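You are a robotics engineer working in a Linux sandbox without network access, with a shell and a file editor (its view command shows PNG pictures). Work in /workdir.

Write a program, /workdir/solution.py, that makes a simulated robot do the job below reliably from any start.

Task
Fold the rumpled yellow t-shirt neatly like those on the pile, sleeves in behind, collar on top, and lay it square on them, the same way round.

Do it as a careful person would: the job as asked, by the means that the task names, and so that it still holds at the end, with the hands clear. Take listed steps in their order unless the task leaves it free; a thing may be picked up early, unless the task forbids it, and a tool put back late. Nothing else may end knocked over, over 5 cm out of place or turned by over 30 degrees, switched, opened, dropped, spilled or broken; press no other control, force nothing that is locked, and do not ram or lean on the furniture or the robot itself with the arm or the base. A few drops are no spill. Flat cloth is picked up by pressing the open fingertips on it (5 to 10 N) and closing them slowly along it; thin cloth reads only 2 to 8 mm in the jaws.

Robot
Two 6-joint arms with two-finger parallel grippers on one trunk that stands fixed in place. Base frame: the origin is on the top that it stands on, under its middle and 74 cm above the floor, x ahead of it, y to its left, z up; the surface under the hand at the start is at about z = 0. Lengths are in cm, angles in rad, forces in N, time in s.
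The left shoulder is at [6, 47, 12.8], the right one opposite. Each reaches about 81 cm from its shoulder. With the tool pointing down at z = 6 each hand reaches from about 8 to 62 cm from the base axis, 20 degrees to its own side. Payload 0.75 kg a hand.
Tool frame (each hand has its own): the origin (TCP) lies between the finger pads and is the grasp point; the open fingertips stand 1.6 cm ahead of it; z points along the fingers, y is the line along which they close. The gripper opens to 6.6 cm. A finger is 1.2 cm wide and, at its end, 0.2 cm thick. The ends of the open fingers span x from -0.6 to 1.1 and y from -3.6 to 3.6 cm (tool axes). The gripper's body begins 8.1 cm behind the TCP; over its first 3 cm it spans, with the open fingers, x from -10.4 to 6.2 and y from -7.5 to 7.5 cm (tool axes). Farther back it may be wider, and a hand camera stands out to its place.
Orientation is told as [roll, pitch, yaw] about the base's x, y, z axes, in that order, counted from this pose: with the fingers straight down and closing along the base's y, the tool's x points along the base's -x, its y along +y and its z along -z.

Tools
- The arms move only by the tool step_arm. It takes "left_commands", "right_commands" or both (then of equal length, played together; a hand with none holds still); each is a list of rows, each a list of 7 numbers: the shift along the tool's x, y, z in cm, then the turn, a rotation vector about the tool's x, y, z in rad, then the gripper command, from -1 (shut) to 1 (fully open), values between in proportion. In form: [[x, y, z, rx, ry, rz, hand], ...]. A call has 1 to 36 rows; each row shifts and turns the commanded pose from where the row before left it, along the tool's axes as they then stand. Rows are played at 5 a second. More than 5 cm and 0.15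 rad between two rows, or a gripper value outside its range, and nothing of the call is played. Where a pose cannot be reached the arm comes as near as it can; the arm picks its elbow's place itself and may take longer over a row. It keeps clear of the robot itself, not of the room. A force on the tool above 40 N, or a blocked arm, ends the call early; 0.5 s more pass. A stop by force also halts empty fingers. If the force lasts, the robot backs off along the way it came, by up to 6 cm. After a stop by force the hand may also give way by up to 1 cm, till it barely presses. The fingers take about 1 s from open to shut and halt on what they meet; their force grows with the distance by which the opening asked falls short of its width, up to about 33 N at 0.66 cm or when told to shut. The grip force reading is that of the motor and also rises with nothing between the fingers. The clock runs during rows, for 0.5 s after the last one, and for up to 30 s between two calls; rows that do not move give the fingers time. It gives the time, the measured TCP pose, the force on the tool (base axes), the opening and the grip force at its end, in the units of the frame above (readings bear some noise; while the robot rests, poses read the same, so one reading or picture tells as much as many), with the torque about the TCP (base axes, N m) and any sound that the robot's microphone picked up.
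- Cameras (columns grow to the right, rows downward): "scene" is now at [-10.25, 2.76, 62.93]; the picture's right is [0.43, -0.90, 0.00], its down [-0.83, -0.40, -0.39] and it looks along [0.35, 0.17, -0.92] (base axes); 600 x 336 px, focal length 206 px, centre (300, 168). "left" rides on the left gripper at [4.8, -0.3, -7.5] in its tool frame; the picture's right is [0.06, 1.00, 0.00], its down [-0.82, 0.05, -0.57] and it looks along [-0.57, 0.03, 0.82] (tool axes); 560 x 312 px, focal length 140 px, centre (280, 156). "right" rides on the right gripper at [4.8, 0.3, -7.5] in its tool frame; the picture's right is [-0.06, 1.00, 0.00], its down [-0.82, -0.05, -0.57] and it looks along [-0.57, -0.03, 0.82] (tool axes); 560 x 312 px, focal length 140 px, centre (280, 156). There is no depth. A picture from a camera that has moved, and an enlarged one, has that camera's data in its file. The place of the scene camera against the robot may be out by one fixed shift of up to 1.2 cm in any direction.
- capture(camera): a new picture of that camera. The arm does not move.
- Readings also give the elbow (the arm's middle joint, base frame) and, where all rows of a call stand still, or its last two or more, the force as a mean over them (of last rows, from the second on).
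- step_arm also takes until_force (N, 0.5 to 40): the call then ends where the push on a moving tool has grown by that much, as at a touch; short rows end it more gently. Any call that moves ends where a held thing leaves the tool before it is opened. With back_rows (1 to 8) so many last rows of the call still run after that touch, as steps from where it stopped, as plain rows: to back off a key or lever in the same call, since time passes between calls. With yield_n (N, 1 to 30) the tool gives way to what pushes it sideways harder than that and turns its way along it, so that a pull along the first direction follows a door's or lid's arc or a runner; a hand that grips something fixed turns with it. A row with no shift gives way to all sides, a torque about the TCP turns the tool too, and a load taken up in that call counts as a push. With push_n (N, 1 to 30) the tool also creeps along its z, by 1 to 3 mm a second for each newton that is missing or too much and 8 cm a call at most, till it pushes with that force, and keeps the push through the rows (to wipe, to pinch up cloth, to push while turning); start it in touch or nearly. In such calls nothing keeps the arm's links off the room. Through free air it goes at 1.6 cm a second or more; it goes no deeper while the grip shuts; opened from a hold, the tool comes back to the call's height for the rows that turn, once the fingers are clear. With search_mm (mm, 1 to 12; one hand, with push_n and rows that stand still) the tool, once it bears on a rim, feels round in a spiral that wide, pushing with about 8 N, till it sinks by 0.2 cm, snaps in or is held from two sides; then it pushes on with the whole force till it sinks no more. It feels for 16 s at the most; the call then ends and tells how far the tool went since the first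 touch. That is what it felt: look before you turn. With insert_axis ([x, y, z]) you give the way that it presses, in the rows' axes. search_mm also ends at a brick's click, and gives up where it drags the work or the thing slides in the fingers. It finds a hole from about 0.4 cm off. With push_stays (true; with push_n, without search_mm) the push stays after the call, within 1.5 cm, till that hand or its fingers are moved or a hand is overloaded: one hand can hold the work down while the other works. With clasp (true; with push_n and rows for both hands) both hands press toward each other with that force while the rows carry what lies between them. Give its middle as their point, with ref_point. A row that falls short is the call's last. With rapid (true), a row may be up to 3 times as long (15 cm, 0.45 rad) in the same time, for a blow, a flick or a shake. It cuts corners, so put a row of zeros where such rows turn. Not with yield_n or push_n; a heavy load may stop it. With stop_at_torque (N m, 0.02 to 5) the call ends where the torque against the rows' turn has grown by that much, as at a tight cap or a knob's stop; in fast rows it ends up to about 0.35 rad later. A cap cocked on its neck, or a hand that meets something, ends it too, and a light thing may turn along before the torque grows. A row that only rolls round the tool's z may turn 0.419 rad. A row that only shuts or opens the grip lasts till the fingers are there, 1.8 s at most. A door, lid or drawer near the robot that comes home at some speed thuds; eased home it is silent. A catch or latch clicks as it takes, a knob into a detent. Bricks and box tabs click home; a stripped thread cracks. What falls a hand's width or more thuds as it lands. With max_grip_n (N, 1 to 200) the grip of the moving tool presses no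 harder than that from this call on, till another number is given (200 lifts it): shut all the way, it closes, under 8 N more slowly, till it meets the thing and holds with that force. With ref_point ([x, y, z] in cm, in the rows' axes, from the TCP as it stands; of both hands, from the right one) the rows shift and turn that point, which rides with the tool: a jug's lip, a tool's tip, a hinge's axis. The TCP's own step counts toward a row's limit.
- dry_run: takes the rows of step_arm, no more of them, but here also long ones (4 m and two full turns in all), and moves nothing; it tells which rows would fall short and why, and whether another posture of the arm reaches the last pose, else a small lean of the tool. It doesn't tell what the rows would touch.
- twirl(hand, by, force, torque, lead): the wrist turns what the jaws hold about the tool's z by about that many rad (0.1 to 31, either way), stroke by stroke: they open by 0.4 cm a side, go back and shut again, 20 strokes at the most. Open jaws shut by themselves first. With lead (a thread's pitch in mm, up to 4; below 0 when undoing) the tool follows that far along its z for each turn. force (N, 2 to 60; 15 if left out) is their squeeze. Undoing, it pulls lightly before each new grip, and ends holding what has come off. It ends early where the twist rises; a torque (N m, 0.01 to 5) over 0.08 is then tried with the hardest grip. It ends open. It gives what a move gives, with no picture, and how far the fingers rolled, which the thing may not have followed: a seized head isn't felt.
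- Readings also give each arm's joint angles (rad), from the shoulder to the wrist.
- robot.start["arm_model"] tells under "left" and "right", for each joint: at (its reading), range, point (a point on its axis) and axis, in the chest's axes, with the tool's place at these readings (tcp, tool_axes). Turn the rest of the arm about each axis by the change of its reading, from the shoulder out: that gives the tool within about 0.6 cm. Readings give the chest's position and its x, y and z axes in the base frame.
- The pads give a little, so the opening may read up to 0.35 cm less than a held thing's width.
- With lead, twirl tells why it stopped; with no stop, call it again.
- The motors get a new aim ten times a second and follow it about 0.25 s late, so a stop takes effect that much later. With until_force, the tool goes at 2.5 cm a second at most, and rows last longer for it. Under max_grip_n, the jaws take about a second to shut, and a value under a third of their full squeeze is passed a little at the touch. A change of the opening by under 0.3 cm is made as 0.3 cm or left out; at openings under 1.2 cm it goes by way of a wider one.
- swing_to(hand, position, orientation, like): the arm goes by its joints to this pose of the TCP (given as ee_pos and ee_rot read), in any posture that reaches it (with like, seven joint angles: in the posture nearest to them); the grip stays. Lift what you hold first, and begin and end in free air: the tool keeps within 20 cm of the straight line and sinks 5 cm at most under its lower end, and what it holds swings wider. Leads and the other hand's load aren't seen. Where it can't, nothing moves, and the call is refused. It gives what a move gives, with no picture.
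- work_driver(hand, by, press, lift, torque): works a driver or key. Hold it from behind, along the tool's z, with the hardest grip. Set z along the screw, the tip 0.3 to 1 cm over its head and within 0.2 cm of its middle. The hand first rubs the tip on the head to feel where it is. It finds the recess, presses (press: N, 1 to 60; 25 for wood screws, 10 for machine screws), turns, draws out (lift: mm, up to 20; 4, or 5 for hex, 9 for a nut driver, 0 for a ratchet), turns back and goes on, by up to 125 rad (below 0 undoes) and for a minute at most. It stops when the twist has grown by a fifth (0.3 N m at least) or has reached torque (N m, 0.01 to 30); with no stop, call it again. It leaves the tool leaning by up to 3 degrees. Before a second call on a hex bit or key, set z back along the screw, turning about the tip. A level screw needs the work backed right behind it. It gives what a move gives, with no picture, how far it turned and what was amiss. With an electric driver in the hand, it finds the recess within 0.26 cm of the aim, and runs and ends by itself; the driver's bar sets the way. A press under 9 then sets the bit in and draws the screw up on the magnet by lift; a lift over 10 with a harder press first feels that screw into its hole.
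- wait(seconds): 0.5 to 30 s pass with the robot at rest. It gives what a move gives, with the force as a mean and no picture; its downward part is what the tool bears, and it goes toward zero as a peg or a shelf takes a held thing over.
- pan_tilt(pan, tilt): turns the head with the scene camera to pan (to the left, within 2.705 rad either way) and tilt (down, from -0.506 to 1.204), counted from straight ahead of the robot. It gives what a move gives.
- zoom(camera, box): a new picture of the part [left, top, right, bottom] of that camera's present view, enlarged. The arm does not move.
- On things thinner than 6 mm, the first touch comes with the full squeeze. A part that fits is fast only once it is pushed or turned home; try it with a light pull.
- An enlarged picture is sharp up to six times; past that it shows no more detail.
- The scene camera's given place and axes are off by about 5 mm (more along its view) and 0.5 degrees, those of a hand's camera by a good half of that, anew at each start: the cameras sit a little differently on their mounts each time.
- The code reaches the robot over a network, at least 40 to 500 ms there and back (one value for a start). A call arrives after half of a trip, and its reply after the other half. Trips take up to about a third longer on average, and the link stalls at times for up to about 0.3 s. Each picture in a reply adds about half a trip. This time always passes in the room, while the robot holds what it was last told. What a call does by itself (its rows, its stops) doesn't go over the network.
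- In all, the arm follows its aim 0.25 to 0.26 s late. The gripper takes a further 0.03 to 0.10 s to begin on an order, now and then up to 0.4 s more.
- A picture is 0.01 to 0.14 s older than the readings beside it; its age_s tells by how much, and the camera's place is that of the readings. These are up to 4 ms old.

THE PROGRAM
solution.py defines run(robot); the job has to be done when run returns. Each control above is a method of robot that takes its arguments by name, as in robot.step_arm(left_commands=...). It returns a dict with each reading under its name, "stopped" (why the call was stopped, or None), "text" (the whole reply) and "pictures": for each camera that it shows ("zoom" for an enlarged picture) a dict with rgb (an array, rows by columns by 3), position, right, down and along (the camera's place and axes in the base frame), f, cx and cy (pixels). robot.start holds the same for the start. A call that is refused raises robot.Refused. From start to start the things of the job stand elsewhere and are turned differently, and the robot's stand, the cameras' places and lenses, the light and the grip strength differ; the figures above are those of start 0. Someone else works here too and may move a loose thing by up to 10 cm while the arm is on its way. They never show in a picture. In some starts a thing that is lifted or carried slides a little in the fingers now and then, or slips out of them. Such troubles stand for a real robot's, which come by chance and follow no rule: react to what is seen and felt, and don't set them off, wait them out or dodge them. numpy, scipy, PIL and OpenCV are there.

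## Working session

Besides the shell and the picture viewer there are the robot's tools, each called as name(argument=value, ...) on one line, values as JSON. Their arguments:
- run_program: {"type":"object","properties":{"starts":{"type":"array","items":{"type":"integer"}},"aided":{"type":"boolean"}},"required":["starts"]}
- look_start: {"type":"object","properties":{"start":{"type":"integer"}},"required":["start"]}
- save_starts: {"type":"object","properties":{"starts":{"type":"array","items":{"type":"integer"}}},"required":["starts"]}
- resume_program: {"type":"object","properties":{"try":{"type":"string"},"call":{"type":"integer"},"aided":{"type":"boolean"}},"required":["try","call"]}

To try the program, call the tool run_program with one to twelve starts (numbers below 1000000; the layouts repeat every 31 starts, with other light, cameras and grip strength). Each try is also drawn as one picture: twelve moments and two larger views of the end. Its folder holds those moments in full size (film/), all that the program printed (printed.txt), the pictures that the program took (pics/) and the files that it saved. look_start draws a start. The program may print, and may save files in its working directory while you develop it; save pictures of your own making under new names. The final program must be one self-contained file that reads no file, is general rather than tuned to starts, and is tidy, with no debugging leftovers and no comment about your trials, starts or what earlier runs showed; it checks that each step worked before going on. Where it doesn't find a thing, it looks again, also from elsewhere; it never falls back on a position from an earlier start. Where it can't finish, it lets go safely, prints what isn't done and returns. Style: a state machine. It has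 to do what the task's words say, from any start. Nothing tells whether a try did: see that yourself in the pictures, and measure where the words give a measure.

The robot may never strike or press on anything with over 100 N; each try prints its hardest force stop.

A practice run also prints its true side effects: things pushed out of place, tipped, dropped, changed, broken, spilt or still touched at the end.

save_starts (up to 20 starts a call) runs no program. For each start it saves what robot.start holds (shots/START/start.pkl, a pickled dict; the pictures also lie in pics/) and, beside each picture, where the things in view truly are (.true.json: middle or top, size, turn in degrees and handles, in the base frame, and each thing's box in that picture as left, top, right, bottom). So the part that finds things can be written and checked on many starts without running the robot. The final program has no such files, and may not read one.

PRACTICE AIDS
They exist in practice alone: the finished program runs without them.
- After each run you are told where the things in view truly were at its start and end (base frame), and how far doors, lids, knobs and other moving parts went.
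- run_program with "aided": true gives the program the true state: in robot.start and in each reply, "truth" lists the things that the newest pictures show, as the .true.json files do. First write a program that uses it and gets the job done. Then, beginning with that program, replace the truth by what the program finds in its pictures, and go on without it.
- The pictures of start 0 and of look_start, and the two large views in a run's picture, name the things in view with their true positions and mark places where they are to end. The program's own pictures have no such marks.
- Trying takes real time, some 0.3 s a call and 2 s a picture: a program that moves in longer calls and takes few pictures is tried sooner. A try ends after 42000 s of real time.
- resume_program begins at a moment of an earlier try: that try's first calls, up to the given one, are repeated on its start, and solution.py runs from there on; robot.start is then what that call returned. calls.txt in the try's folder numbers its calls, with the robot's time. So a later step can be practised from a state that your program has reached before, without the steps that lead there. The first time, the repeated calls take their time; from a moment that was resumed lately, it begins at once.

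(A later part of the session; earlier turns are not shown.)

```bash
cd /workdir; cat src/d_pattern.py; cat src/e_room.py
```

```text
# ---------------------------------------------------------------- the shirt's pattern

# The flat shirt (cm): u from its middle line, v from the middle of its neck.
LENGTH, HALF_WIDTH, PRINT_DEPTH = 43.2, 15.3, 14.4
CREASE, HEM_CREASE = 9.1, 7.5
HALF_OUTLINE = np.array([(0, -0.2), (5.6, 0.8), (7, -0.2), (13.2, -2.9), (24.5, -10.2), (18.8, -18.7),
                         (HALF_WIDTH, -17.2), (HALF_WIDTH, -LENGTH)])
OUTLINE = np.vstack([HALF_OUTLINE, HALF_OUTLINE[:0:-1] * (-1, 1)])
HALF_TOP = np.array([(0, -0.3), (1, -0.23), (2, -0.11), (3, 0.1), (4, 0.39), (4.5, 0.64), (5, 0.98), (5.5, 0.93),
                     (6, 0.54), (6.5, 0.06), (7, -0.19), (8, -0.66), (9, -1.12), (10, -1.53), (14, -3.5)])
NECKLINE = np.array([(u, -5.7 + 0.105 * u ** 2 + 0.0008 * u ** 4) for u in np.linspace(-5.2, 5.2, 27)])
PRINT_RIMS = np.vstack([radius * direction(np.radians(np.arange(0, 360, 30))) + middle for radius, middle in
                        [(1.73, (0, 0))] + [(1.39, 4.02 * direction(petal * math.pi / 4)) for petal in range(8)]])


def tips_of(silhouette, depth=3.0):
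    """The corners of a silhouette, as (index on its outline, inward direction, sharpness)."""
    outline = silhouette.outline
    step = round(depth / 0.25)
    before, after = np.roll(outline, step, 0) - outline, np.roll(outline, -step, 0) - outline
    inwards = unit(unit(before) + unit(after))
    sharpness = np.where(silhouette.distance(outline + 0.5 * (before + after)) < 0,
                         math.pi - np.arccos(np.clip((unit(before) * unit(after)).sum(1), -1, 1)), 0)
    return [(k, inwards[k], float(sharpness[k])) for k in range(len(outline))
            if sharpness[k] > 0.5 and sharpness[k] >= np.roll(sharpness, step - k)[:2 * step + 1].max()]


def likely_hems(silhouette):
    """Straight edges between two corners that may be the hem: (doubt, frame, width), the best first."""
    outline, found = silhouette.outline, []
    corners = [index for index, _, sharpness in tips_of(silhouette) if sharpness > 0.6]
    for first, second in itertools.permutations(corners, 2):
        ring = np.roll(outline, -first, 0)
        last = (second - first) % len(outline)
        width = np.linalg.norm(ring[last] - ring[0])
        if not 23 < width < 36 or 0.25 * last > 1.3 * width:
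            continue
        frame = Frame((ring[0] + ring[last]) / 2, heading(ring[last] - ring[0]) + QUARTER)
        if frame.local(silhouette.centre)[1] < 0:
            frame = Frame(frame.origin, frame.angle + math.pi)
        ring = frame.local(ring)
        doubt = ((width - 30.8) / 2.5) ** 2 + (np.abs(ring[:last, 1]).mean() / 0.9) ** 2
        doubt += excess((34 - ring[:, 1].max()) / 4) + excess((ring[:, 1].max() - 47) / 2)
        for corner, way in ((0, -1), (last, 1)):
            flank = (ring[(corner + way * np.arange(12, 76)) % len(ring)] - ring[corner]) * (-np.sign(ring[corner, 0]), 1)
            slant = np.median(np.arctan2(flank[:, 0], flank[:, 1]))
            doubt += (slant / (0.21 if slant < 0 else 0.49)) ** 2 + np.abs(flank @ direction(-slant)).mean() ** 2
        found.append((float(doubt), frame, float(width)))
    return sorted(found, key=lambda entry: entry[0])


def top_edge(reach):
    """The points of the collar's and shoulders' edge that lie within reach of the middle line."""
    half = HALF_TOP[HALF_TOP[:, 0] <= reach]
    return np.vstack([half[:0:-1] * (-1, 1), half])


def laid(pattern, origins, ups):
    """The points of a pattern as they lie in each of many frames."""
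    pattern = np.atleast_2d(pattern)
    return origins[:, None] + pattern[:, :1] * (ups[:, ::-1] * (1, -1))[:, None] + pattern[:, 1:] * ups[:, None]


def likely_collars(silhouette, reach=10.0):
    """The stretches of the outline that look most like the collar: (error, frame at the neck), the best first."""
    top, ups = top_edge(reach), silhouette.normals(21)
    necks = (np.roll(silhouette.outline, 21, 0) + np.roll(silhouette.outline, -21, 0)) / 2 - 0.95 * ups
    errors = (silhouette.distance(laid(top, necks, ups)) ** 2).mean(1)
    shoulders = np.maximum(top[:, :1] * (1, -1) - 6, 0) / 4

    def residuals(values):
        bent = top * (1 + values[3] / 10, 1) + np.outer(shoulders @ values[4:], (0, 1))
        return np.concatenate([silhouette.distance(Frame(values[:2], values[2] / 8).world(bent)), 0.75 * values[3:]])

    dips = [k for k in np.argsort(errors) if errors[k] <= np.roll(errors, 10 - k)[:21].min()]
    fits = [least_squares(residuals, [*necks[k], 8 * heading(ups[k]), 0, 0, 0], max_nfev=15) for k in dips[:5]]
    return [(math.sqrt(2 * fit.cost / len(top)), Frame(fit.x[:2], fit.x[2] / 8))
            for fit in sorted(fits, key=lambda fit: fit.cost)]


def farthest(points, axis, way, marks):
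    """The indices of the points of an outline that lie farthest one way along an axis, at marks of the other axis."""
    aside = np.abs(points[:, 1 - axis] - np.reshape(marks, (-1, 1)))
    return (way * points[:, axis] - 200 * np.maximum(aside - 0.4, 0)).argmax(1)


class Edge:
    """The straight line nearest to one side of an outline between two marks, as far as that side is in plain view."""

    def __init__(self, points, plain, axis, way, low, high, usual):
        marks = np.linspace(low, high, 29)
        found = farthest(points, axis, way, marks)
        marks, values = marks[plain[found]], points[found[plain[found]], axis]
        self.seen = len(marks) > 3
        if not self.seen:
            marks, values = np.zeros(1), np.array([usual])
        first, second = np.nonzero(marks[:, None] - marks > 4)
        self.slope = float(np.median((values[second] - values[first]) / (marks[second] - marks[first]))) if len(first) > 5 else 0.0
        self.offset = float(np.median(values - self.slope * marks))
        self.roughness = float(np.sqrt(np.mean((values - self.at(marks)) ** 2)))
        self.bulge = float(np.max(way * (values - self.at(marks))))

    def at(self, mark):
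        return self.offset + self.slope * mark


class Trunk:
    """The hem and the sides of a shirt that lies face up.

    Its frame has its origin at the neck and runs along the shirt's middle line, as one open side
    (1 on the right, -1 on the left) tells it or else along the creases of the folded sides.
    """

    def __init__(self, outline, plain, neck, open_side=0):
        frame, span = neck, sorted((-4 * open_side, 13.5 * open_side)) if open_side else (-3, 3)
        for _ in range(4):
            self.frame, self.outline = frame, frame.local(outline)
            self.hem = Edge(self.outline, plain, 1, -1, *span, -LENGTH)
            self.length = -self.hem.offset
            self.sides = {way: Edge(self.outline, plain, 0, way, 3 - self.length, 19 - self.length if open_side else -4,
                                    way * (HALF_WIDTH if open_side else CREASE)) for way in (-1, 1)}
            if open_side:
                slope = (self.sides[open_side].at(8 - self.length) - open_side * HALF_WIDTH) / (8 - self.length)
            else:
                span = [side.at(2 - self.length) - 2 * way for way, side in self.sides.items()]
                slope = np.mean([side.slope for side in self.sides.values()])
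            frame = frame.moved(twist=-math.atan(slope))
        self.top = float(self.outline[:, 1].max())

    def top_at(self, u):
        return self.outline[farthest(self.outline, 1, 1, u)[0], 1]

    def edge_at(self, way, v):
        """The outermost point of one side within a finger's width of this level."""
        return np.array([way * (way * self.outline[farthest(self.outline, 0, way, v + np.linspace(-1, 1, 5)), 0]).max(), v])

    def reach(self, way, v):
        """How far out one side lies at this level."""
        return way * self.sides[way].at(v)

    def width(self, v):
        return self.reach(1, v) + self.reach(-1, v)


# ---------------------------------------------------------------- the camera, the pile and the table

TABLE_GRID = Grid((-30, -70), (75, 70), 2)
CLOTH_HEIGHT = 0.5


def fingertip_pixel(view, backdrop, tip, axes):
    """Where the end of the shut fingers shows against the backdrop, or None."""
    expected = view.pixel(tip)
    along = unit(expected - view.pixel(tip - 4 * axes[:, 2]))
    per_cm = view.f / np.linalg.norm(tip - view.position)
    pixels = np.stack(np.indices(view.rgb.shape[:2])[::-1], -1) + 0.5
    before = backdrop.sample(backdrop.rgb, view.position + 50 * view.ray(pixels))
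    ratio = ((cv2.GaussianBlur(view.rgb, (0, 0), 1.5) + 8.0) / (before + 8.0)).min(-1)
    ratio = np.clip(200 * ratio, 0, 200).astype(np.uint8)
    near = np.linalg.norm(pixels - expected, axis=-1) < 5 * per_cm
    if near.sum() < 100:
        return None
    limit = cv2.threshold(ratio[near], 0, 1, cv2.THRESH_OTSU)[0]
    fingers = patches(opened(near & (ratio <= limit), 5), per_cm ** 2)
    if not fingers:
        return None
    found = pixels[fingers[0]]
    reach = found @ along
    end = found[reach > reach.max() - 0.35 * per_cm].mean(0)
    end += along * (reach.max() - end @ along)
    return end if np.linalg.norm(end - expected) < 4 * per_cm else None


def camera_correction(sightings):
    """The shift and turn of the scene camera that best explain (picture, point, pixel) sightings."""
    def residuals(correction):
        misses = []
        for picture, point, pixel in sightings:
            view = View(picture, correction)
            misses.append((view.pixel(point) - pixel) * np.linalg.norm(point - view.position) / view.f / 0.35)
        return np.concatenate(misses)

    spread = np.array([1.0, 1.0, 1.0, 0.012, 0.012, 0.012])
    best = least_squares(lambda x: np.concatenate([residuals(x * spread), x]), np.zeros(6),
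                         loss="soft_l1", f_scale=1.5).x * spread
    return best, float(np.median(np.linalg.norm(residuals(best).reshape(-1, 2), axis=1)) * 0.35)


class Pile:
    """The stack of folded shirts; its frame lies in the middle of the top one."""

    HALF_SIZE = np.array([9.2, 11.2])
    PRINT = np.array([0.0, -4.8])
    HEIGHT = 6.2

    def __init__(self, frame):
        self.frame = frame

    def corners(self, margin=0.0, height=HEIGHT):
        ring = self.frame.world(np.array([(1, 1), (-1, 1), (-1, -1), (1, -1)]) * (self.HALF_SIZE + margin))
        return np.vstack([at_height(ring, height), at_height(ring, 0.0)])

    def distance(self, points):
        return box_distance(self.frame.local(points), self.HALF_SIZE + 0.5)

    def shift_from(self, other):
        return float(np.linalg.norm(self.corners() - other.corners(), axis=1).max())


def top_of_pile(view):
    """The yellow patches at the pile's height that bear a print: (cloth, print) pairs of regions."""
    grid = Grid(TABLE_GRID.low, (75, 70), 5)
    cloth = view.sample(255 * yellow(view.rgb).astype(np.uint8), at_height(grid.points(), Pile.HEIGHT)) > 127
    colours = view.sample(view.rgb, at_height(grid.points(), Pile.HEIGHT))
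    found = []
    for patch in patches(cloth, 200 * grid.per_cm ** 2):
        marks = opened(patch & ~cloth & (colours.max(-1) > 0.4 * np.median(colours[patch & cloth][:, 0])), 7)
        marks = patches(widened(marks, 9), 35 * grid.per_cm ** 2)
        if marks:
            found.append((Region(grid, patch), Region(grid, marks[0])))
    return sorted(found, key=lambda pair: -pair[1].area)


def fit_pile(view, cloth, mark):
    """Fits the top shirt's edges that face away from the camera, with the print off its middle."""
    along = np.linspace(-0.7, 0.7, 12)[:, None]
    outwards = np.repeat([(1, 0), (-1, 0), (0, -1), (0, 1)], len(along), axis=0)
    rim = (outwards + np.tile(along, (4, 1)) * outwards[:, ::-1]) * (Pile.HALF_SIZE - (0.3, 0.4))

    def residuals(values):
        frame = Frame(values[:2], values[2] / 10)
        gaps = cloth.distance(frame.world(rim))
        hides_side = ((rim - frame.local(view.position)) * outwards).sum(-1) > 2
        gaps = np.where(hides_side, gaps, np.maximum(gaps, 0) + 0.1 * np.minimum(gaps, 0))
        return np.concatenate([gaps, np.tile(frame.local(mark.centre) - Pile.PRINT, 12)])

    starts = [np.array([*Frame(mark.centre, angle).world(-Pile.PRINT), 10 * angle])
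              for angle in np.radians(np.arange(0, 360, 6))]
    start = min(starts, key=lambda values: np.minimum(np.abs(residuals(values)), 3).sum())
    best = least_squares(residuals, start, loss="cauchy", f_scale=0.6, diff_step=1e-3)
    return Pile(Frame(best.x[:2], wrapped(best.x[2] / 10))), float(np.abs(best.fun).mean())


class Table:
    """How far a point is from the table's edge and from the things that stand on it."""

    def __init__(self, view):
        floor = at_height(TABLE_GRID.points(), 0.0)
        cloth = widened(view.sample(255 * yellow(view.rgb).astype(np.uint8), floor) > 0, 9)
        tone = np.log(cv2.medianBlur(view.sample(view.rgb, floor), 5) + 6.0)
        change = tone - np.median(tone[widened(cloth, 21) & ~cloth], axis=0)
        light = change.mean(-1)
        hue = np.linalg.norm(change - light[..., None], axis=-1)
        bare = patches(opened((np.abs(light + 0.2) < 0.8) & (hue < 0.12 - 0.1 * np.minimum(light, 0)), 5))[0]
        top = TABLE_GRID.filled(cv2.convexHull(TABLE_GRID.points()[bare].astype(np.float32))[:, 0])
        things = opened(top & ~bare & ~cloth, 9)
        things |= np.linalg.norm(floor, axis=-1) < POST_FOOT_RADIUS
        for shoulder in SHOULDER.values():
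            things |= np.linalg.norm(floor[..., :2] - shoulder[:2], axis=-1) < ARM_FOOT_RADIUS
        self.top, self.things = Region(TABLE_GRID, top), Region(TABLE_GRID, things)


class Sight:
    """The shirt as one close-up shows it: its silhouette, where that is its own edge, its print and its ridges."""

    WHOLE_PRINT, STEEP_SHADE, NECKLINE_LIKENESS = 38.0, 0.15, 0.03

    def __init__(self, view, silhouette, plain, height):
        self.view, self.silhouette, self.plain = view, silhouette, plain
        per_cm = silhouette.grid.per_cm
        points = silhouette.grid.points()
        colours = view.sample(view.rgb, at_height(points, height))
        lit = colours.max(-1) > 0.4 * np.median(colours[silhouette.mask][:, 0])
        inside = ~widened(~patches(widened(silhouette.mask, 25))[0], 33)
        marks = opened(inside & ~yellow(colours) & lit, 7)
        groups = patches(widened(marks, 15))
        self.marks = marks & groups[0] if groups else marks
        red, green, blue = np.moveaxis(colours.astype(float), -1, 0)
        self.print, self.red_print = points[self.marks], points[self.marks & (red > 1.7 * green) & (blue < 1.4 * green + 10)]
        self.print_middle = None
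        if len(self.print) > self.WHOLE_PRINT * per_cm ** 2:
            self.print_middle = np.array(cv2.minEnclosingCircle(self.print.astype(np.float32))[0])
        bare = ~widened(~yellow(colours), 9) & (silhouette.field < -1.0)
        light = np.log(colours[..., :2].sum(-1) + 10.0)
        shade = cv2.GaussianBlur(light * bare, (0, 0), 2.6) / (cv2.GaussianBlur(1.0 * bare, (0, 0), 2.6) + 1e-6)
        slopes = np.stack(np.gradient(shade), -1) * per_cm
        steep = bare & (np.linalg.norm(slopes, axis=-1) > self.STEEP_SHADE)
        self.ridges, self.slopes = points[steep], slopes[steep]
        self.unevenness = np.where(bare, np.clip(np.linalg.norm(slopes, axis=-1) - 0.08, 0, 0.3), 0.3)
        lines = cv2.GaussianBlur(light, (0, 0), 2.2) - cv2.GaussianBlur(light, (0, 0), 0.75)
        self.seams = cv2.dilate(np.clip(lines, 0, 0.04) * bare, np.eye(3, dtype=np.uint8) | np.eye(3, dtype=np.uint8)[::-1])

    def area_of(self, points, frame, middle, half_size):
        """The area that those of some points of the silhouette's grid cover which lie in a rectangle of a frame."""
        inside = box_distance(frame.local(points) - middle, half_size) < 0
        return float(inside.sum()) / self.silhouette.grid.per_cm ** 2

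    def wrinkles(self, trunk):
        """The area of the ridges across a trunk, short of its seams and rounded edges; those along it hang out."""
        left, right = (min(trunk.reach(way, -trunk.length / 2) - 2, 12) for way in (-1, 1))
        return self.area_of(self.ridges[np.abs(self.slopes @ trunk.frame.v) > self.STEEP_SHADE], trunk.frame,
                            ((right - left) / 2, -2 - trunk.length / 2), ((right + left) / 2, trunk.length / 2 - 5))

    def fit_print(self, angle):
        """The frame of a whole print that points about this way, and how far folds have warped its pattern."""
        marks = Region(self.silhouette.grid, self.marks)
        fit = least_squares(lambda values: marks.distance(Frame(values[:2], values[2] / 4).world(values[3] / 4 * PRINT_RIMS)),
                            [*self.print_middle, 4 * angle, 4.0])
        return Frame(fit.x[:2], fit.x[2] / 4), math.sqrt(np.mean(fit.fun ** 2))

    def collars(self, reach=10.0):
        """The likely collars whose outline is in plain view."""
        hidden = self.silhouette.outline[~self.plain]
        return [(error, frame) for error, frame in likely_collars(self.silhouette, reach)
                if (np.linalg.norm(hidden - frame.origin, axis=1) < 6).sum() < 12]

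    def collar_above_print(self, reach):
        """The frame of the collar that fits with the place of the print, or None."""
        if self.print_middle is None:
            return None
        for error, collar in likely_collars(self.silhouette, reach):
            if error < 0.36 and np.linalg.norm((collar.local(self.print_middle) + (0, PRINT_DEPTH)) / (4, 2.5)) < 1:
                return collar
        return None

    def front_collar(self):
        """The frame of a collar whose deep neckline shows, with smooth cloth and any print in place below it, or None."""
        silhouette, grid = self.silhouette, self.silhouette.grid
        normals = silhouette.normals(16)[::2]
        angles = np.add.outer(np.arctan2(normals[:, 1], normals[:, 0]), np.linspace(-0.4, 0.4, 9)).ravel()
        ups = direction(angles)
        necks = np.repeat(silhouette.outline[::2], 9, 0) + 0.3 * ups
        likeness = np.max([grid.pick(self.seams, laid(NECKLINE * scale, necks, ups)).mean(1)
                           for scale in lattice((0.93, 1, 1.07), np.linspace(0.72, 1.12, 9))], 0)
        likeness -= 0.015 * np.sqrt((silhouette.distance(laid(top_edge(4), necks, ups)) ** 2).mean(1))
        likeness -= 0.08 * grid.pick(self.unevenness, laid(NECKLINE[4:-4] - (0, 1.3), necks, ups)).mean(1)
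        if len(self.print):
            stray = np.linalg.norm(self.print[::1 + len(self.print) // 40] - laid((0, -14), necks, ups), axis=-1)
            petals = self.red_print if len(self.red_print) else self.print
            miss = np.linalg.norm(petals[::1 + len(petals) // 40] - laid((0, -9.8), necks, ups), axis=-1).min(1)
            likeness += 0.012 - np.minimum(0.008 * np.maximum(stray - 5.8, 0).mean(1) + 0.003 * np.maximum(miss - 1, 0), 0.024)
        best = likeness.argmax()
        return Frame(necks[best], angles[best]) if likeness[best] > self.NECKLINE_LIKENESS else None

    def neck(self, angle):
        """The frame at the neck of a folded shirt that points about this way, or None."""
        if self.print_middle is None:
            return None
        frame = Frame(self.print_middle, angle)
        outline = frame.local(self.silhouette.outline)
        frame = frame.moved((0, outline[farthest(outline, 1, 1, 0)[0], 1] + 0.3))
        collar = self.collar_above_print(8)
        if collar is not None and np.linalg.norm(collar.origin - frame.origin) < 3.5:
            return frame.moved(frame.local(collar.origin) * (0.6, 1))
        return frame

    def neck_opposite(self, hems):
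        """The frame at the neck as told by the print and a hem that fits with its place, or None."""
        for doubt, hem, _ in hems if self.print_middle is not None else ():
            if doubt < 6 and np.linalg.norm((hem.local(self.print_middle) - (0, LENGTH - PRINT_DEPTH)) / (3.5, 4)) < 1:
                return self.neck(hem.angle)
        return None

    def trunk(self, neck, open_side=0):
        return Trunk(self.silhouette.outline, self.plain, neck, open_side)


class Eyes:
    """The scene camera and what it has shown of the pile and the table."""

    PAN, TILT = 0.0, 1.2
    PILE_MARGIN = 1.2

    def __init__(self, robot):
        self.robot = robot
        self.correction, self.calibrated = np.zeros(6), False
        self.overview = self.pile = self.table = None

    def turn_head(self, pan=PAN, tilt=TILT):
        self.robot.pan_tilt(pan=pan, tilt=tilt)

    def capture(self):
        self.overview = View(self.robot.capture(camera="scene")["pictures"]["scene"], self.correction)
        return self.overview

    def enlarge(self, points, margin):
        """The raw picture of the part of the view that holds these points."""
        around = np.reshape(points, (-1, 1, 3)) + margin * np.array([(1, 1, 0), (1, -1, 0), (-1, 1, 0), (-1, -1, 0)])
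        pixels = self.overview.pixel(around.reshape(-1, 3))
        size = np.array(self.overview.rgb.shape[1::-1])
        low = np.clip(pixels.min(0), 0, size - 20)
        high = np.clip(pixels.max(0), low + 20, size)
        return self.robot.zoom(camera="scene", box=[*low.tolist(), *high.tolist()])["pictures"]["zoom"]

    def close_up(self, points, margin):
        return View(self.enlarge(points, margin), self.correction)

    def find_pile(self, tolerance=0.8):
        """Looks for the pile in the newest overview, near where it was; keeps the last sighting if it is covered."""
        found = [fit_pile(self.overview, *pair) for pair in top_of_pile(self.overview)]
        found = [(pile, error) for pile, error in found if self.pile is None or pile.shift_from(self.pile) < 18]
        pile, error = min(found, key=lambda entry: entry[1], default=(None, math.inf))
        if error < tolerance:
            self.pile = pile
        return error

    def shadow(self, corners, grid, height):
        """The part of a level plane that shows in line with the body between these corners."""
        corners = self.overview.on_plane(self.overview.pixel(corners), height * UP, UP)
        return Region(grid, grid.filled(cv2.convexHull(corners[:, :2].astype(np.float32))[:, 0]))

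    def behind_pile(self, margin):
        return self.shadow(self.pile.corners(margin), TABLE_GRID, CLOTH_HEIGHT)

    def _cloth(self, view, grid, height, beside_pile=True):
        mask = yellow(view.rgb) & ~(view.covered_by(self.pile.corners(self.PILE_MARGIN)) & beside_pile)
        mask = view.sample(255 * mask.astype(np.uint8), at_height(grid.points(), height)) > 127
        return patches(opened(mask, 3), 30 * grid.per_cm ** 2)

    def find_shirt(self, height=CLOTH_HEIGHT):
        """The shirt beside the pile, or None if the newest overview does not show it."""
        rough = self._cloth(self.overview, TABLE_GRID, height)
        if not rough:
            return None
        points = TABLE_GRID.points()[rough[0]]
        view = self.close_up(at_height(points[::7], 0.0), 4)
        grid = Grid(points.min(0) - 8, points.max(0) + 8, 6)
        fine = self._cloth(view, grid, height)
        if not fine:
            return None
        silhouette = Region(grid, fine[0])
        room = np.minimum(self.behind_pile(self.PILE_MARGIN).distance(silhouette.outline),
                          -self.table.top.distance(silhouette.outline))
        return Sight(view, silhouette, room > 0.6, height)

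    def look_at_pile(self, height):
        """The whole pile as it shows with a shirt on it whose top lies at this height, or None."""
        middle = self.pile.frame.origin
        view, grid = self.close_up(at_height(middle, height), 18), Grid(middle - 24, middle + 24, 6)
        cloth = self._cloth(view, grid, height, beside_pile=False)
        return Sight(view, Region(grid, cloth[0]), None, height) if cloth else None
```

```bash
cd /workdir; cat src/a_geometry.py src/b_motion.py; cat src/c_vision.py
```

```text
import contextlib
import enum
import functools
import itertools
import math
import re

import cv2
import numpy as np
from scipy.optimize import least_squares
from scipy.spatial.transform import Rotation

SIDES = ("left", "right")
OTHER = {"left": "right", "right": "left"}
SIGN = {"left": 1.0, "right": -1.0}
UP = np.array([0.0, 0.0, 1.0])
QUARTER = math.pi / 2

# The robot (cm, rad).
SHOULDER = {side: np.array([6.0, 47.0 * SIGN[side], 12.8]) for side in SIDES}
UPPER_ARM, FOREARM, HAND = 30.6, 30.0, 21.6
WRIST_REACH, WRIST_BEND, STOOP = 59.0, 2.08, 1.2
TOOL_DOWN = np.diag([-1.0, 1.0, -1.0])
FULL_OPENING = 6.6
FINGERTIP = np.array([0.25, 0.0, 1.6])
GRIPPER_HULL = np.array(
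    [[6.2, 0, -7], [2.5, 7.5, -8.1], [2.5, -7.5, -8.1], [-2.5, 7.5, -8.1], [-2.5, -7.5, -8.1],
     [2.5, 0, -8.1], [2, 4, -4], [2, -4, -4], [-10.4, 2.5, -8.1], [-10.4, -2.5, -8.1],
     [-13, 0, -12], [4, 0, -14], [4, 4, -20], [4, -4, -20]]) - FINGERTIP
POST_FOOT, POST_TOP = np.array([1.0, 0.0, 0.0]), np.array([-16.0, 0.0, 52.0])
HEAD, HEAD_RADIUS = np.array([-14.0, 0.0, 61.0]), 9.0
POST_RADIUS, POST_FOOT_RADIUS, ARM_FOOT_RADIUS = 2.5, 5.0, 10.7


class Setback(Exception):
    """A step did not work; the job looks again and goes on from what it sees."""


class OutOfReach(Setback):
    """The hands cannot do a step where the shirt lies."""


# ---------------------------------------------------------------- geometry

def unit(vector):
    vector = np.asarray(vector, float)
    return vector / (np.linalg.norm(vector, axis=-1, keepdims=True) + 1e-9)


def shortened(vector, length):
    return vector * min(1.0, length / (np.linalg.norm(vector) + 1e-9))


def heading(vector):
    return math.atan2(vector[1], vector[0])


def direction(angle):
    return np.stack([np.cos(angle), np.sin(angle)], -1)


def wrapped(angle, period=2 * math.pi):
    return (angle + period / 2) % period - period / 2


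def at_height(xy, z):
    xy = np.asarray(xy, float)[..., :2]
    return np.concatenate([xy, np.broadcast_to(z, xy.shape[:-1])[..., None]], -1)


def turn(rotation_vector):
    return Rotation.from_rotvec(rotation_vector).as_matrix()


def turn_between(start, end):
    """The rotation vector, in the axes of start, that leads from start to end."""
    return Rotation.from_matrix(start.T @ end).as_rotvec()


def tool_axes(yaw, tilt):
    """The tool leaning by tilt towards yaw, its fingers closing level and across yaw."""
    yaw, tilt = np.broadcast_arrays(yaw, tilt)
    ahead, sine, cosine = at_height(direction(yaw), 0.0), np.sin(tilt)[..., None], np.cos(tilt)[..., None]
    return np.stack([-cosine * ahead - sine * UP, np.cross(UP, ahead), sine * ahead - cosine * UP], -1)


def lean_of(axes):
    """The level rotation vector by which a tool leans away from straight down."""
    return unit(np.cross(-UP, axes[:, 2])) * math.acos(np.clip(-axes[2, 2], -1, 1))


def yaw_of(axes):
    """The yaw that a tool has when it is stood upright."""
    return heading(-(turn(-lean_of(axes)) @ axes)[:, 0])


def bearing(side, point):
    return heading(np.asarray(point)[:2] - SHOULDER[side][:2])


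def outward(side, point, tilt):
    """The pose at point with the tool leaning straight away from the arm's shoulder."""
    return np.asarray(point, float), tool_axes(bearing(side, point), tilt)


def give(side, point):
    """By how many cm a hand's aim has to sink for each newton that it is to press at this point."""
    return (np.linalg.norm((point - SHOULDER[side])[:2]) / 28) ** 1.8 / 28


def arm_posture(side, point, axes):
    """Shoulder-to-wrist distance, upper arm's stoop, wrist's bend and forearm's direction for poses."""
    wrist = point - HAND * axes[..., 2] - SHOULDER[side]
    span = np.linalg.norm(wrist, axis=-1)
    inner = np.arccos(np.clip((span ** 2 + FOREARM ** 2 - UPPER_ARM ** 2) / (2 * span * FOREARM), -1, 1))
    slope = np.arctan2(np.hypot(wrist[..., 0], wrist[..., 1]), wrist[..., 2])
    forearm = at_height(unit(wrist[..., :2]) * np.sin(slope + inner)[..., None], np.cos(slope + inner))
    return span, slope - inner, np.arccos(np.clip((forearm * axes[..., 2]).sum(-1), -1, 1)), forearm


def within_reach(side, point, axes):
    """The nearest pose that the arm holds without stretching out or overbending its wrist."""
    for _ in range(400):
        span, stoop, bend, _ = arm_posture(side, point, axes)
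        if span <= WRIST_REACH and stoop <= STOOP and bend <= WRIST_BEND:
            break
        away = unit(point - SHOULDER[side])
        if axes[:, 2] @ away > 0.9:
            point = point - 0.1 * away
        else:
            axes = turn(0.01 * unit(np.cross(axes[:, 2], away))) @ axes
    return point, axes


def post_distance(points):
    """The distance of points from the head and the post that carries it."""
    along = POST_TOP - POST_FOOT
    share = np.clip((points - POST_FOOT) @ along / (along @ along), 0, 1)
    return np.minimum(np.linalg.norm(points - POST_FOOT - share[..., None] * along, axis=-1) - POST_RADIUS,
                      np.linalg.norm(points - HEAD, axis=-1) - HEAD_RADIUS)


def excess(values):
    """The squares of what lies above zero."""
    return np.maximum(values, 0) ** 2


def lattice(us, vs):
    return np.array([(u, v) for u in us for v in vs], float)


def box_distance(local, half_size):
    """Signed distance of points from a rectangle about the origin."""
    beyond = np.abs(local) - half_size
    return np.linalg.norm(np.maximum(beyond, 0), axis=-1) + np.minimum(beyond.max(-1), 0)


class Frame:
    """Axes on the table: v runs towards a shirt's collar and u to the right of that."""

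    def __init__(self, origin, angle):
        self.origin = np.asarray(origin, float)
        self.angle = float(angle)
        self.v = direction(self.angle)
        self.u = np.array([self.v[1], -self.v[0]])

    def world(self, local):
        local = np.asarray(local, float)
        return self.origin + local[..., :1] * self.u + local[..., 1:] * self.v

    def local(self, points):
        offset = np.asarray(points, float)[..., :2] - self.origin
        return np.stack([offset @ self.u, offset @ self.v], -1)

    def moved(self, local=(0.0, 0.0), twist=0.0):
        return Frame(self.world(local), self.angle + twist)


# ---------------------------------------------------------------- motion

class Arms:
    """Moves both hands through poses, each the fingertips' place and the tool's axes in the base frame.

    Rows are queued, and flush() plays them in short calls.
    """

    ROW_SHIFT, ROW_TURN = 4.5, 0.14
    ROWS_PER_CALL, ROWS_WITH_CLOTH = 16, 9
    LARGEST_LAG, LARGEST_MISTURN, FRICTION, EMPTY = 5.5, 0.6, 3.0, 0.04

    def __init__(self, robot):
        self.robot = robot
        self.reading = robot.start
        self.rows = []
        self.aim = {side: self.pose(side) for side in SIDES}
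        self.told = dict(self.aim)
        self.opening = {side: self.width(side) for side in SIDES}

    def pose(self, side):
        axes = Rotation.from_euler("xyz", self.reading[side + "_ee_rot"]).as_matrix() @ TOOL_DOWN
        return np.array(self.reading[side + "_ee_pos"], float) + axes @ FINGERTIP, axes

    def place(self, side):
        return self.pose(side)[0]

    def lag(self, side):
        """How far the soft joints have left a hand from its aim."""
        return self.place(side) - self.aim[side][0]

    def width(self, side):
        return float(self.reading[side + "_grip_width"])

    def push(self, side):
        """How hard a hand that has just come down presses on what is under it."""
        return self.reading[side + "_ft_force"][2] - self.FRICTION

    def holds_cloth(self, side):
        return self.opening[side] == 0 and self.EMPTY < self.width(side) < 2.5

    def resync(self):
        """Starts afresh from where the hands are measured to be."""
        self.rows = []
        self.reading = self.robot.wait(seconds=0.5)
        self.aim = {side: self.pose(side) for side in SIDES}
        self.told = dict(self.aim)
        self.opening = {side: 0.0 if self.width(side) < 1.2 else self.width(side) for side in SIDES}

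    def step(self, poses=None, openings=None):
        """Queues one row: the hands' aims, their openings and which of them move."""
        poses, openings = poses or {}, openings or {}
        self.aim, self.opening = {**self.aim, **poses}, {**self.opening, **openings}
        self.rows.append((self.aim, self.opening, {*poses, *openings}))

    def pause(self, sides, rows):
        for _ in range(rows):
            self.step({side: self.aim[side] for side in sides})

    def work_fingers(self, openings, rows, shifts=None):
        """Queues an even change of the openings; a slight roll keeps the rows from waiting for the fingers."""
        starts = {side: (*self.aim[side], self.opening[side]) for side in openings}
        for row in range(1, rows + 1):
            roll, share = turn((0, 0, 0.004 * (row % 2))), row / rows
            self.step({side: (point + share * shifts[side] if shifts else point, axes @ roll)
                       for side, (point, axes, _) in starts.items()},
                      {side: (1 - share) * opening + share * openings[side] for side, (_, _, opening) in starts.items()})

    def flush(self):
        while self.rows:
            most = self.ROWS_WITH_CLOTH if any(self.EMPTY < self.width(side) < 2.5 for side in SIDES) else self.ROWS_PER_CALL
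            size = math.ceil(len(self.rows) / math.ceil(len(self.rows) / most))
            self.rows = self.rows[self._play(self.rows[:size]):]

    def _play(self, rows):
        """Plays rows in one call and tells how many it got through.

        The call ends early at a row that a hand cannot quite reach, or in which cloth gives way between the fingers.
        """
        sides = [side for side in SIDES if any(side in moving for _, _, moving in rows)]
        commands = {side: self._commands(side, rows) for side in sides}
        self.reading = self.robot.step_arm(**{side + "_commands": commands[side][0] for side in sides})
        stop = str(self.reading["stopped"] or "")
        short = dict(re.findall(r"(left|right) hand out of reach\D*(\d+)", self.reading["text"]))
        slip = re.search(r"row (\d+) \((left|right) hand\): the held thing left", stop)
        if slip and self.width(slip[2]) > self.EMPTY:
            short = dict.fromkeys(sides, slip[1])
        elif stop:
            raise Setback("a move was stopped: " + stop)
        played = min([len(rows), *(max(int(row), 1) for row in short.values())])
        for side in sides:
            self.told[side] = self.pose(side) if side in short else commands[side][1][played - 1]
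            point, axes = rows[played - 1][0][side]
            if (np.linalg.norm(self.place(side) - point) > self.LARGEST_LAG
                    or np.linalg.norm(turn_between(self.told[side][1], axes)) > self.LARGEST_MISTURN):
                raise Setback("a hand fell short of its pose")
        return played

    def _commands(self, side, rows):
        """A hand's commands for some rows, each cut to what the robot accepts, and the poses that they lead to."""
        (point, axes), commands, poses = self.told[side], [], []
        for aim, opening, _ in rows:
            twist = shortened(turn_between(axes, aim[side][1]), 0.148)
            swept = (turn(twist) - np.eye(3)) @ FINGERTIP
            shift = shortened(axes.T @ (aim[side][0] - point) - swept, 4.9)
            point, axes = point + axes @ (shift + swept), axes @ turn(twist)
            commands.append([*shift.tolist(), *twist.tolist(), float(min(2 * opening[side] / FULL_OPENING - 1, 1))])
            poses.append((point, axes))
        return commands, poses

    def queue(self, ways, speed=ROW_SHIFT, openings=None):
        """Queues the hands' lists of (point, axes or None) to be gone through together, at speed cm a row."""
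        here = {side: self.aim[side] for side in ways}
        fine = []
        for index in range(max(map(len, ways.values()))):
            goal = {}
            for side, way in ways.items():
                point, axes = way[min(index, len(way) - 1)]
                goal[side] = np.asarray(point, float), here[side][1] if axes is None else axes
            count = 1 + int(8 * self._rows_needed(here, goal, speed))
            fine += [{side: within_reach(side, *pose) for side, pose in poses.items()}
                     for poses in self._between(here, goal, count)]
            here = goal
        for poses, following in zip(fine, fine[1:] + [None]):
            if following is None or self._rows_needed(self.aim, following, speed) > 1:
                count = 1 + int(self._rows_needed(self.aim, poses, self.ROW_SHIFT))
                for row in self._between(self.aim, poses, count):
                    self.step(row, openings)

    def move(self, ways, speed=ROW_SHIFT, openings=None):
        self.queue(ways, speed, openings)
        self.flush()

    @staticmethod
    def _between(starts, ends, count):
        lines = {side: (*starts[side], point - starts[side][0], turn_between(starts[side][1], axes))
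                 for side, (point, axes) in ends.items()}
        return [{side: (point + share * shift, axes @ turn(share * twist))
                 for side, (point, axes, shift, twist) in lines.items()} for share in np.arange(1, count + 1) / count]

    def _rows_needed(self, starts, ends, speed):
        return max(max(np.linalg.norm(point - starts[side][0]) / speed,
                       np.linalg.norm(turn_between(starts[side][1], axes)) / self.ROW_TURN)
                   for side, (point, axes) in ends.items())

    def swing(self, side, point, axes):
        """Goes to a pose by the joints, which frees a stuck arm and makes its aim exact again."""
        angles = Rotation.from_matrix(axes @ TOOL_DOWN).as_euler("xyz")
        self.reading = self.robot.swing_to(hand=side, position=(point - axes @ FINGERTIP).tolist(),
                                           orientation=angles.tolist(), like=[0.0, -0.3, 0.0, 1.7, 0.0, 1.7, 0.0])
        self.told[side] = (point, axes) if np.linalg.norm(self.place(side) - point) < 3 else self.pose(side)
        self.aim = {**self.aim, side: self.told[side]}


# ---------------------------------------------------------------- pictures

class View:
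    """One picture with its camera, put right by a shift and a small turn of the camera."""

    def __init__(self, picture, correction=np.zeros(6)):
        self.rgb = np.asarray(picture["rgb"])
        self.position = np.asarray(picture["position"], float) + correction[:3]
        self.axes = np.array([picture[key] for key in ("right", "down", "along")], float).T @ turn(correction[3:])
        self.f = float(picture["f"])
        self.centre = np.array([picture["cx"], picture["cy"]], float)

    def pixel(self, points):
        local = (np.asarray(points, float) - self.position) @ self.axes
        return self.centre + self.f * local[..., :2] / np.maximum(local[..., 2:], 1e-3)

    def ray(self, pixels):
        return unit(at_height((np.asarray(pixels, float) - self.centre) / self.f, 1.0) @ self.axes.T)

    def on_plane(self, pixels, point, normal):
        rays = self.ray(pixels)
        return self.position + rays * (((point - self.position) @ normal) / (rays @ normal))[..., None]

    def sample(self, image, points):
        """The values of an image of this view at a 2-D array of points in the room."""
        where = np.clip(self.pixel(points) - 0.5, -1e4, 1e4).astype(np.float32)
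        return cv2.remap(image, where[..., 0], where[..., 1], cv2.INTER_LINEAR)

    def covered_by(self, corners):
        """The pixels inside the convex hull of some points in the room."""
        mask = np.zeros(self.rgb.shape[:2], np.uint8)
        if ((corners - self.position) @ self.axes[:, 2]).min() > 1:
            cv2.fillConvexPoly(mask, cv2.convexHull(np.round(self.pixel(corners) - 0.5).astype(np.int32)), 1)
        return mask > 0


class Grid:
    """A raster over a rectangle of a plane; rows run along the first coordinate."""

    def __init__(self, low, high, per_cm):
        self.low, self.per_cm = np.asarray(low, float), per_cm
        self.shape = tuple(np.ceil((np.asarray(high) - self.low) * per_cm).astype(int))

    def points(self, cells=None):
        if cells is None:
            cells = np.stack(np.indices(self.shape), -1)
        return self.low + cells / self.per_cm

    def cells(self, points):
        return (np.asarray(points, float)[..., :2] - self.low) * self.per_cm

    def pick(self, image, points):
        """The values of an image on this raster in the cells nearest to some points."""
        cells = np.clip(np.round(self.cells(points)).astype(int), 0, np.array(self.shape) - 1)
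        return image[cells[..., 0], cells[..., 1]]

    def filled(self, polygon):
        mask = np.zeros(self.shape, np.uint8)
        cv2.fillPoly(mask, [np.round(16 * self.cells(polygon)[:, ::-1]).astype(np.int32)], 1, shift=4)
        return mask > 0


class Region:
    """A patch of a plane, with its outline and the signed distance from it (negative inside)."""

    def __init__(self, grid, mask):
        self.grid, self.mask = grid, mask
        inside = mask.astype(np.uint8)
        outer = cv2.distanceTransform(1 - inside, cv2.DIST_L2, cv2.DIST_MASK_PRECISE)
        inner = cv2.distanceTransform(inside, cv2.DIST_L2, cv2.DIST_MASK_PRECISE)
        self.field = cv2.GaussianBlur(np.where(mask, 0.5 - inner, outer - 0.5) / grid.per_cm, (0, 0), 0.8)
        contour = max(cv2.findContours(inside, cv2.RETR_EXTERNAL, cv2.CHAIN_APPROX_NONE)[0], key=len)
        self.outline = resampled(grid.points(contour[:, 0, ::-1]), 0.25)
        self.area = mask.sum() / grid.per_cm ** 2
        self.centre = grid.points(np.argwhere(mask).mean(0))

    def distance(self, points):
        cells = self.grid.cells(points)
        held = np.clip(cells, 0, np.array(self.grid.shape) - 1.001)
        whole = held.astype(int)
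        i, j = whole[..., 0], whole[..., 1]
        a, b = held[..., 0] - i, held[..., 1] - j
        field = self.field
        return ((field[i, j] * (1 - b) + field[i, j + 1] * b) * (1 - a)
                + (field[i + 1, j] * (1 - b) + field[i + 1, j + 1] * b) * a
                + np.abs(cells - held).sum(-1) / self.grid.per_cm)

    def normals(self, step):
        """The outward directions along the outline, across chords of so many points to either side."""
        normals = unit(np.roll(self.outline, -step, 0) - np.roll(self.outline, step, 0))[:, ::-1] * (-1, 1)
        return normals * np.sign(np.median(self.distance(self.outline + normals)))

    def nearest_edge(self, point):
        return self.outline[np.linalg.norm(self.outline - point, axis=1).argmin()]


def resampled(polygon, spacing):
    """Evenly spaced points round a closed polygon."""
    closed = np.vstack([polygon, polygon[:1]])
    along = np.concatenate([[0], np.cumsum(np.linalg.norm(np.diff(closed, axis=0), axis=1))])
    marks = np.linspace(0, along[-1], max(3, round(along[-1] / spacing)), endpoint=False)
    return np.stack([np.interp(marks, along, closed[:, k]) for k in (0, 1)], -1)


def yellow(rgb):
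    """The pixels of the cloth's colour, in light and in shade."""
    red, green, blue = cv2.split(cv2.GaussianBlur(rgb.astype(np.float32), (0, 0), 0.8))
    return ((np.minimum(red, 1.25 * green) - blue > 0.27 * red + 5) & (green < 1.13 * red) & (green > 0.48 * red))


def opened(mask, size):
    kernel = cv2.getStructuringElement(cv2.MORPH_ELLIPSE, (size, size))
    return cv2.morphologyEx(mask.astype(np.uint8), cv2.MORPH_OPEN, kernel) > 0


def widened(mask, size):
    return cv2.dilate(mask.astype(np.uint8), cv2.getStructuringElement(cv2.MORPH_ELLIPSE, (size, size))) > 0


def patches(mask, least=1):
    """The connected parts of a mask with their holes filled, the largest first."""
    contours = cv2.findContours(mask.astype(np.uint8), cv2.RETR_EXTERNAL, cv2.CHAIN_APPROX_NONE)[0]
    return [cv2.drawContours(np.zeros(mask.shape, np.uint8), [contour], -1, 1, cv2.FILLED) > 0
            for contour in sorted(contours, key=cv2.contourArea, reverse=True) if cv2.contourArea(contour) >= least]
```

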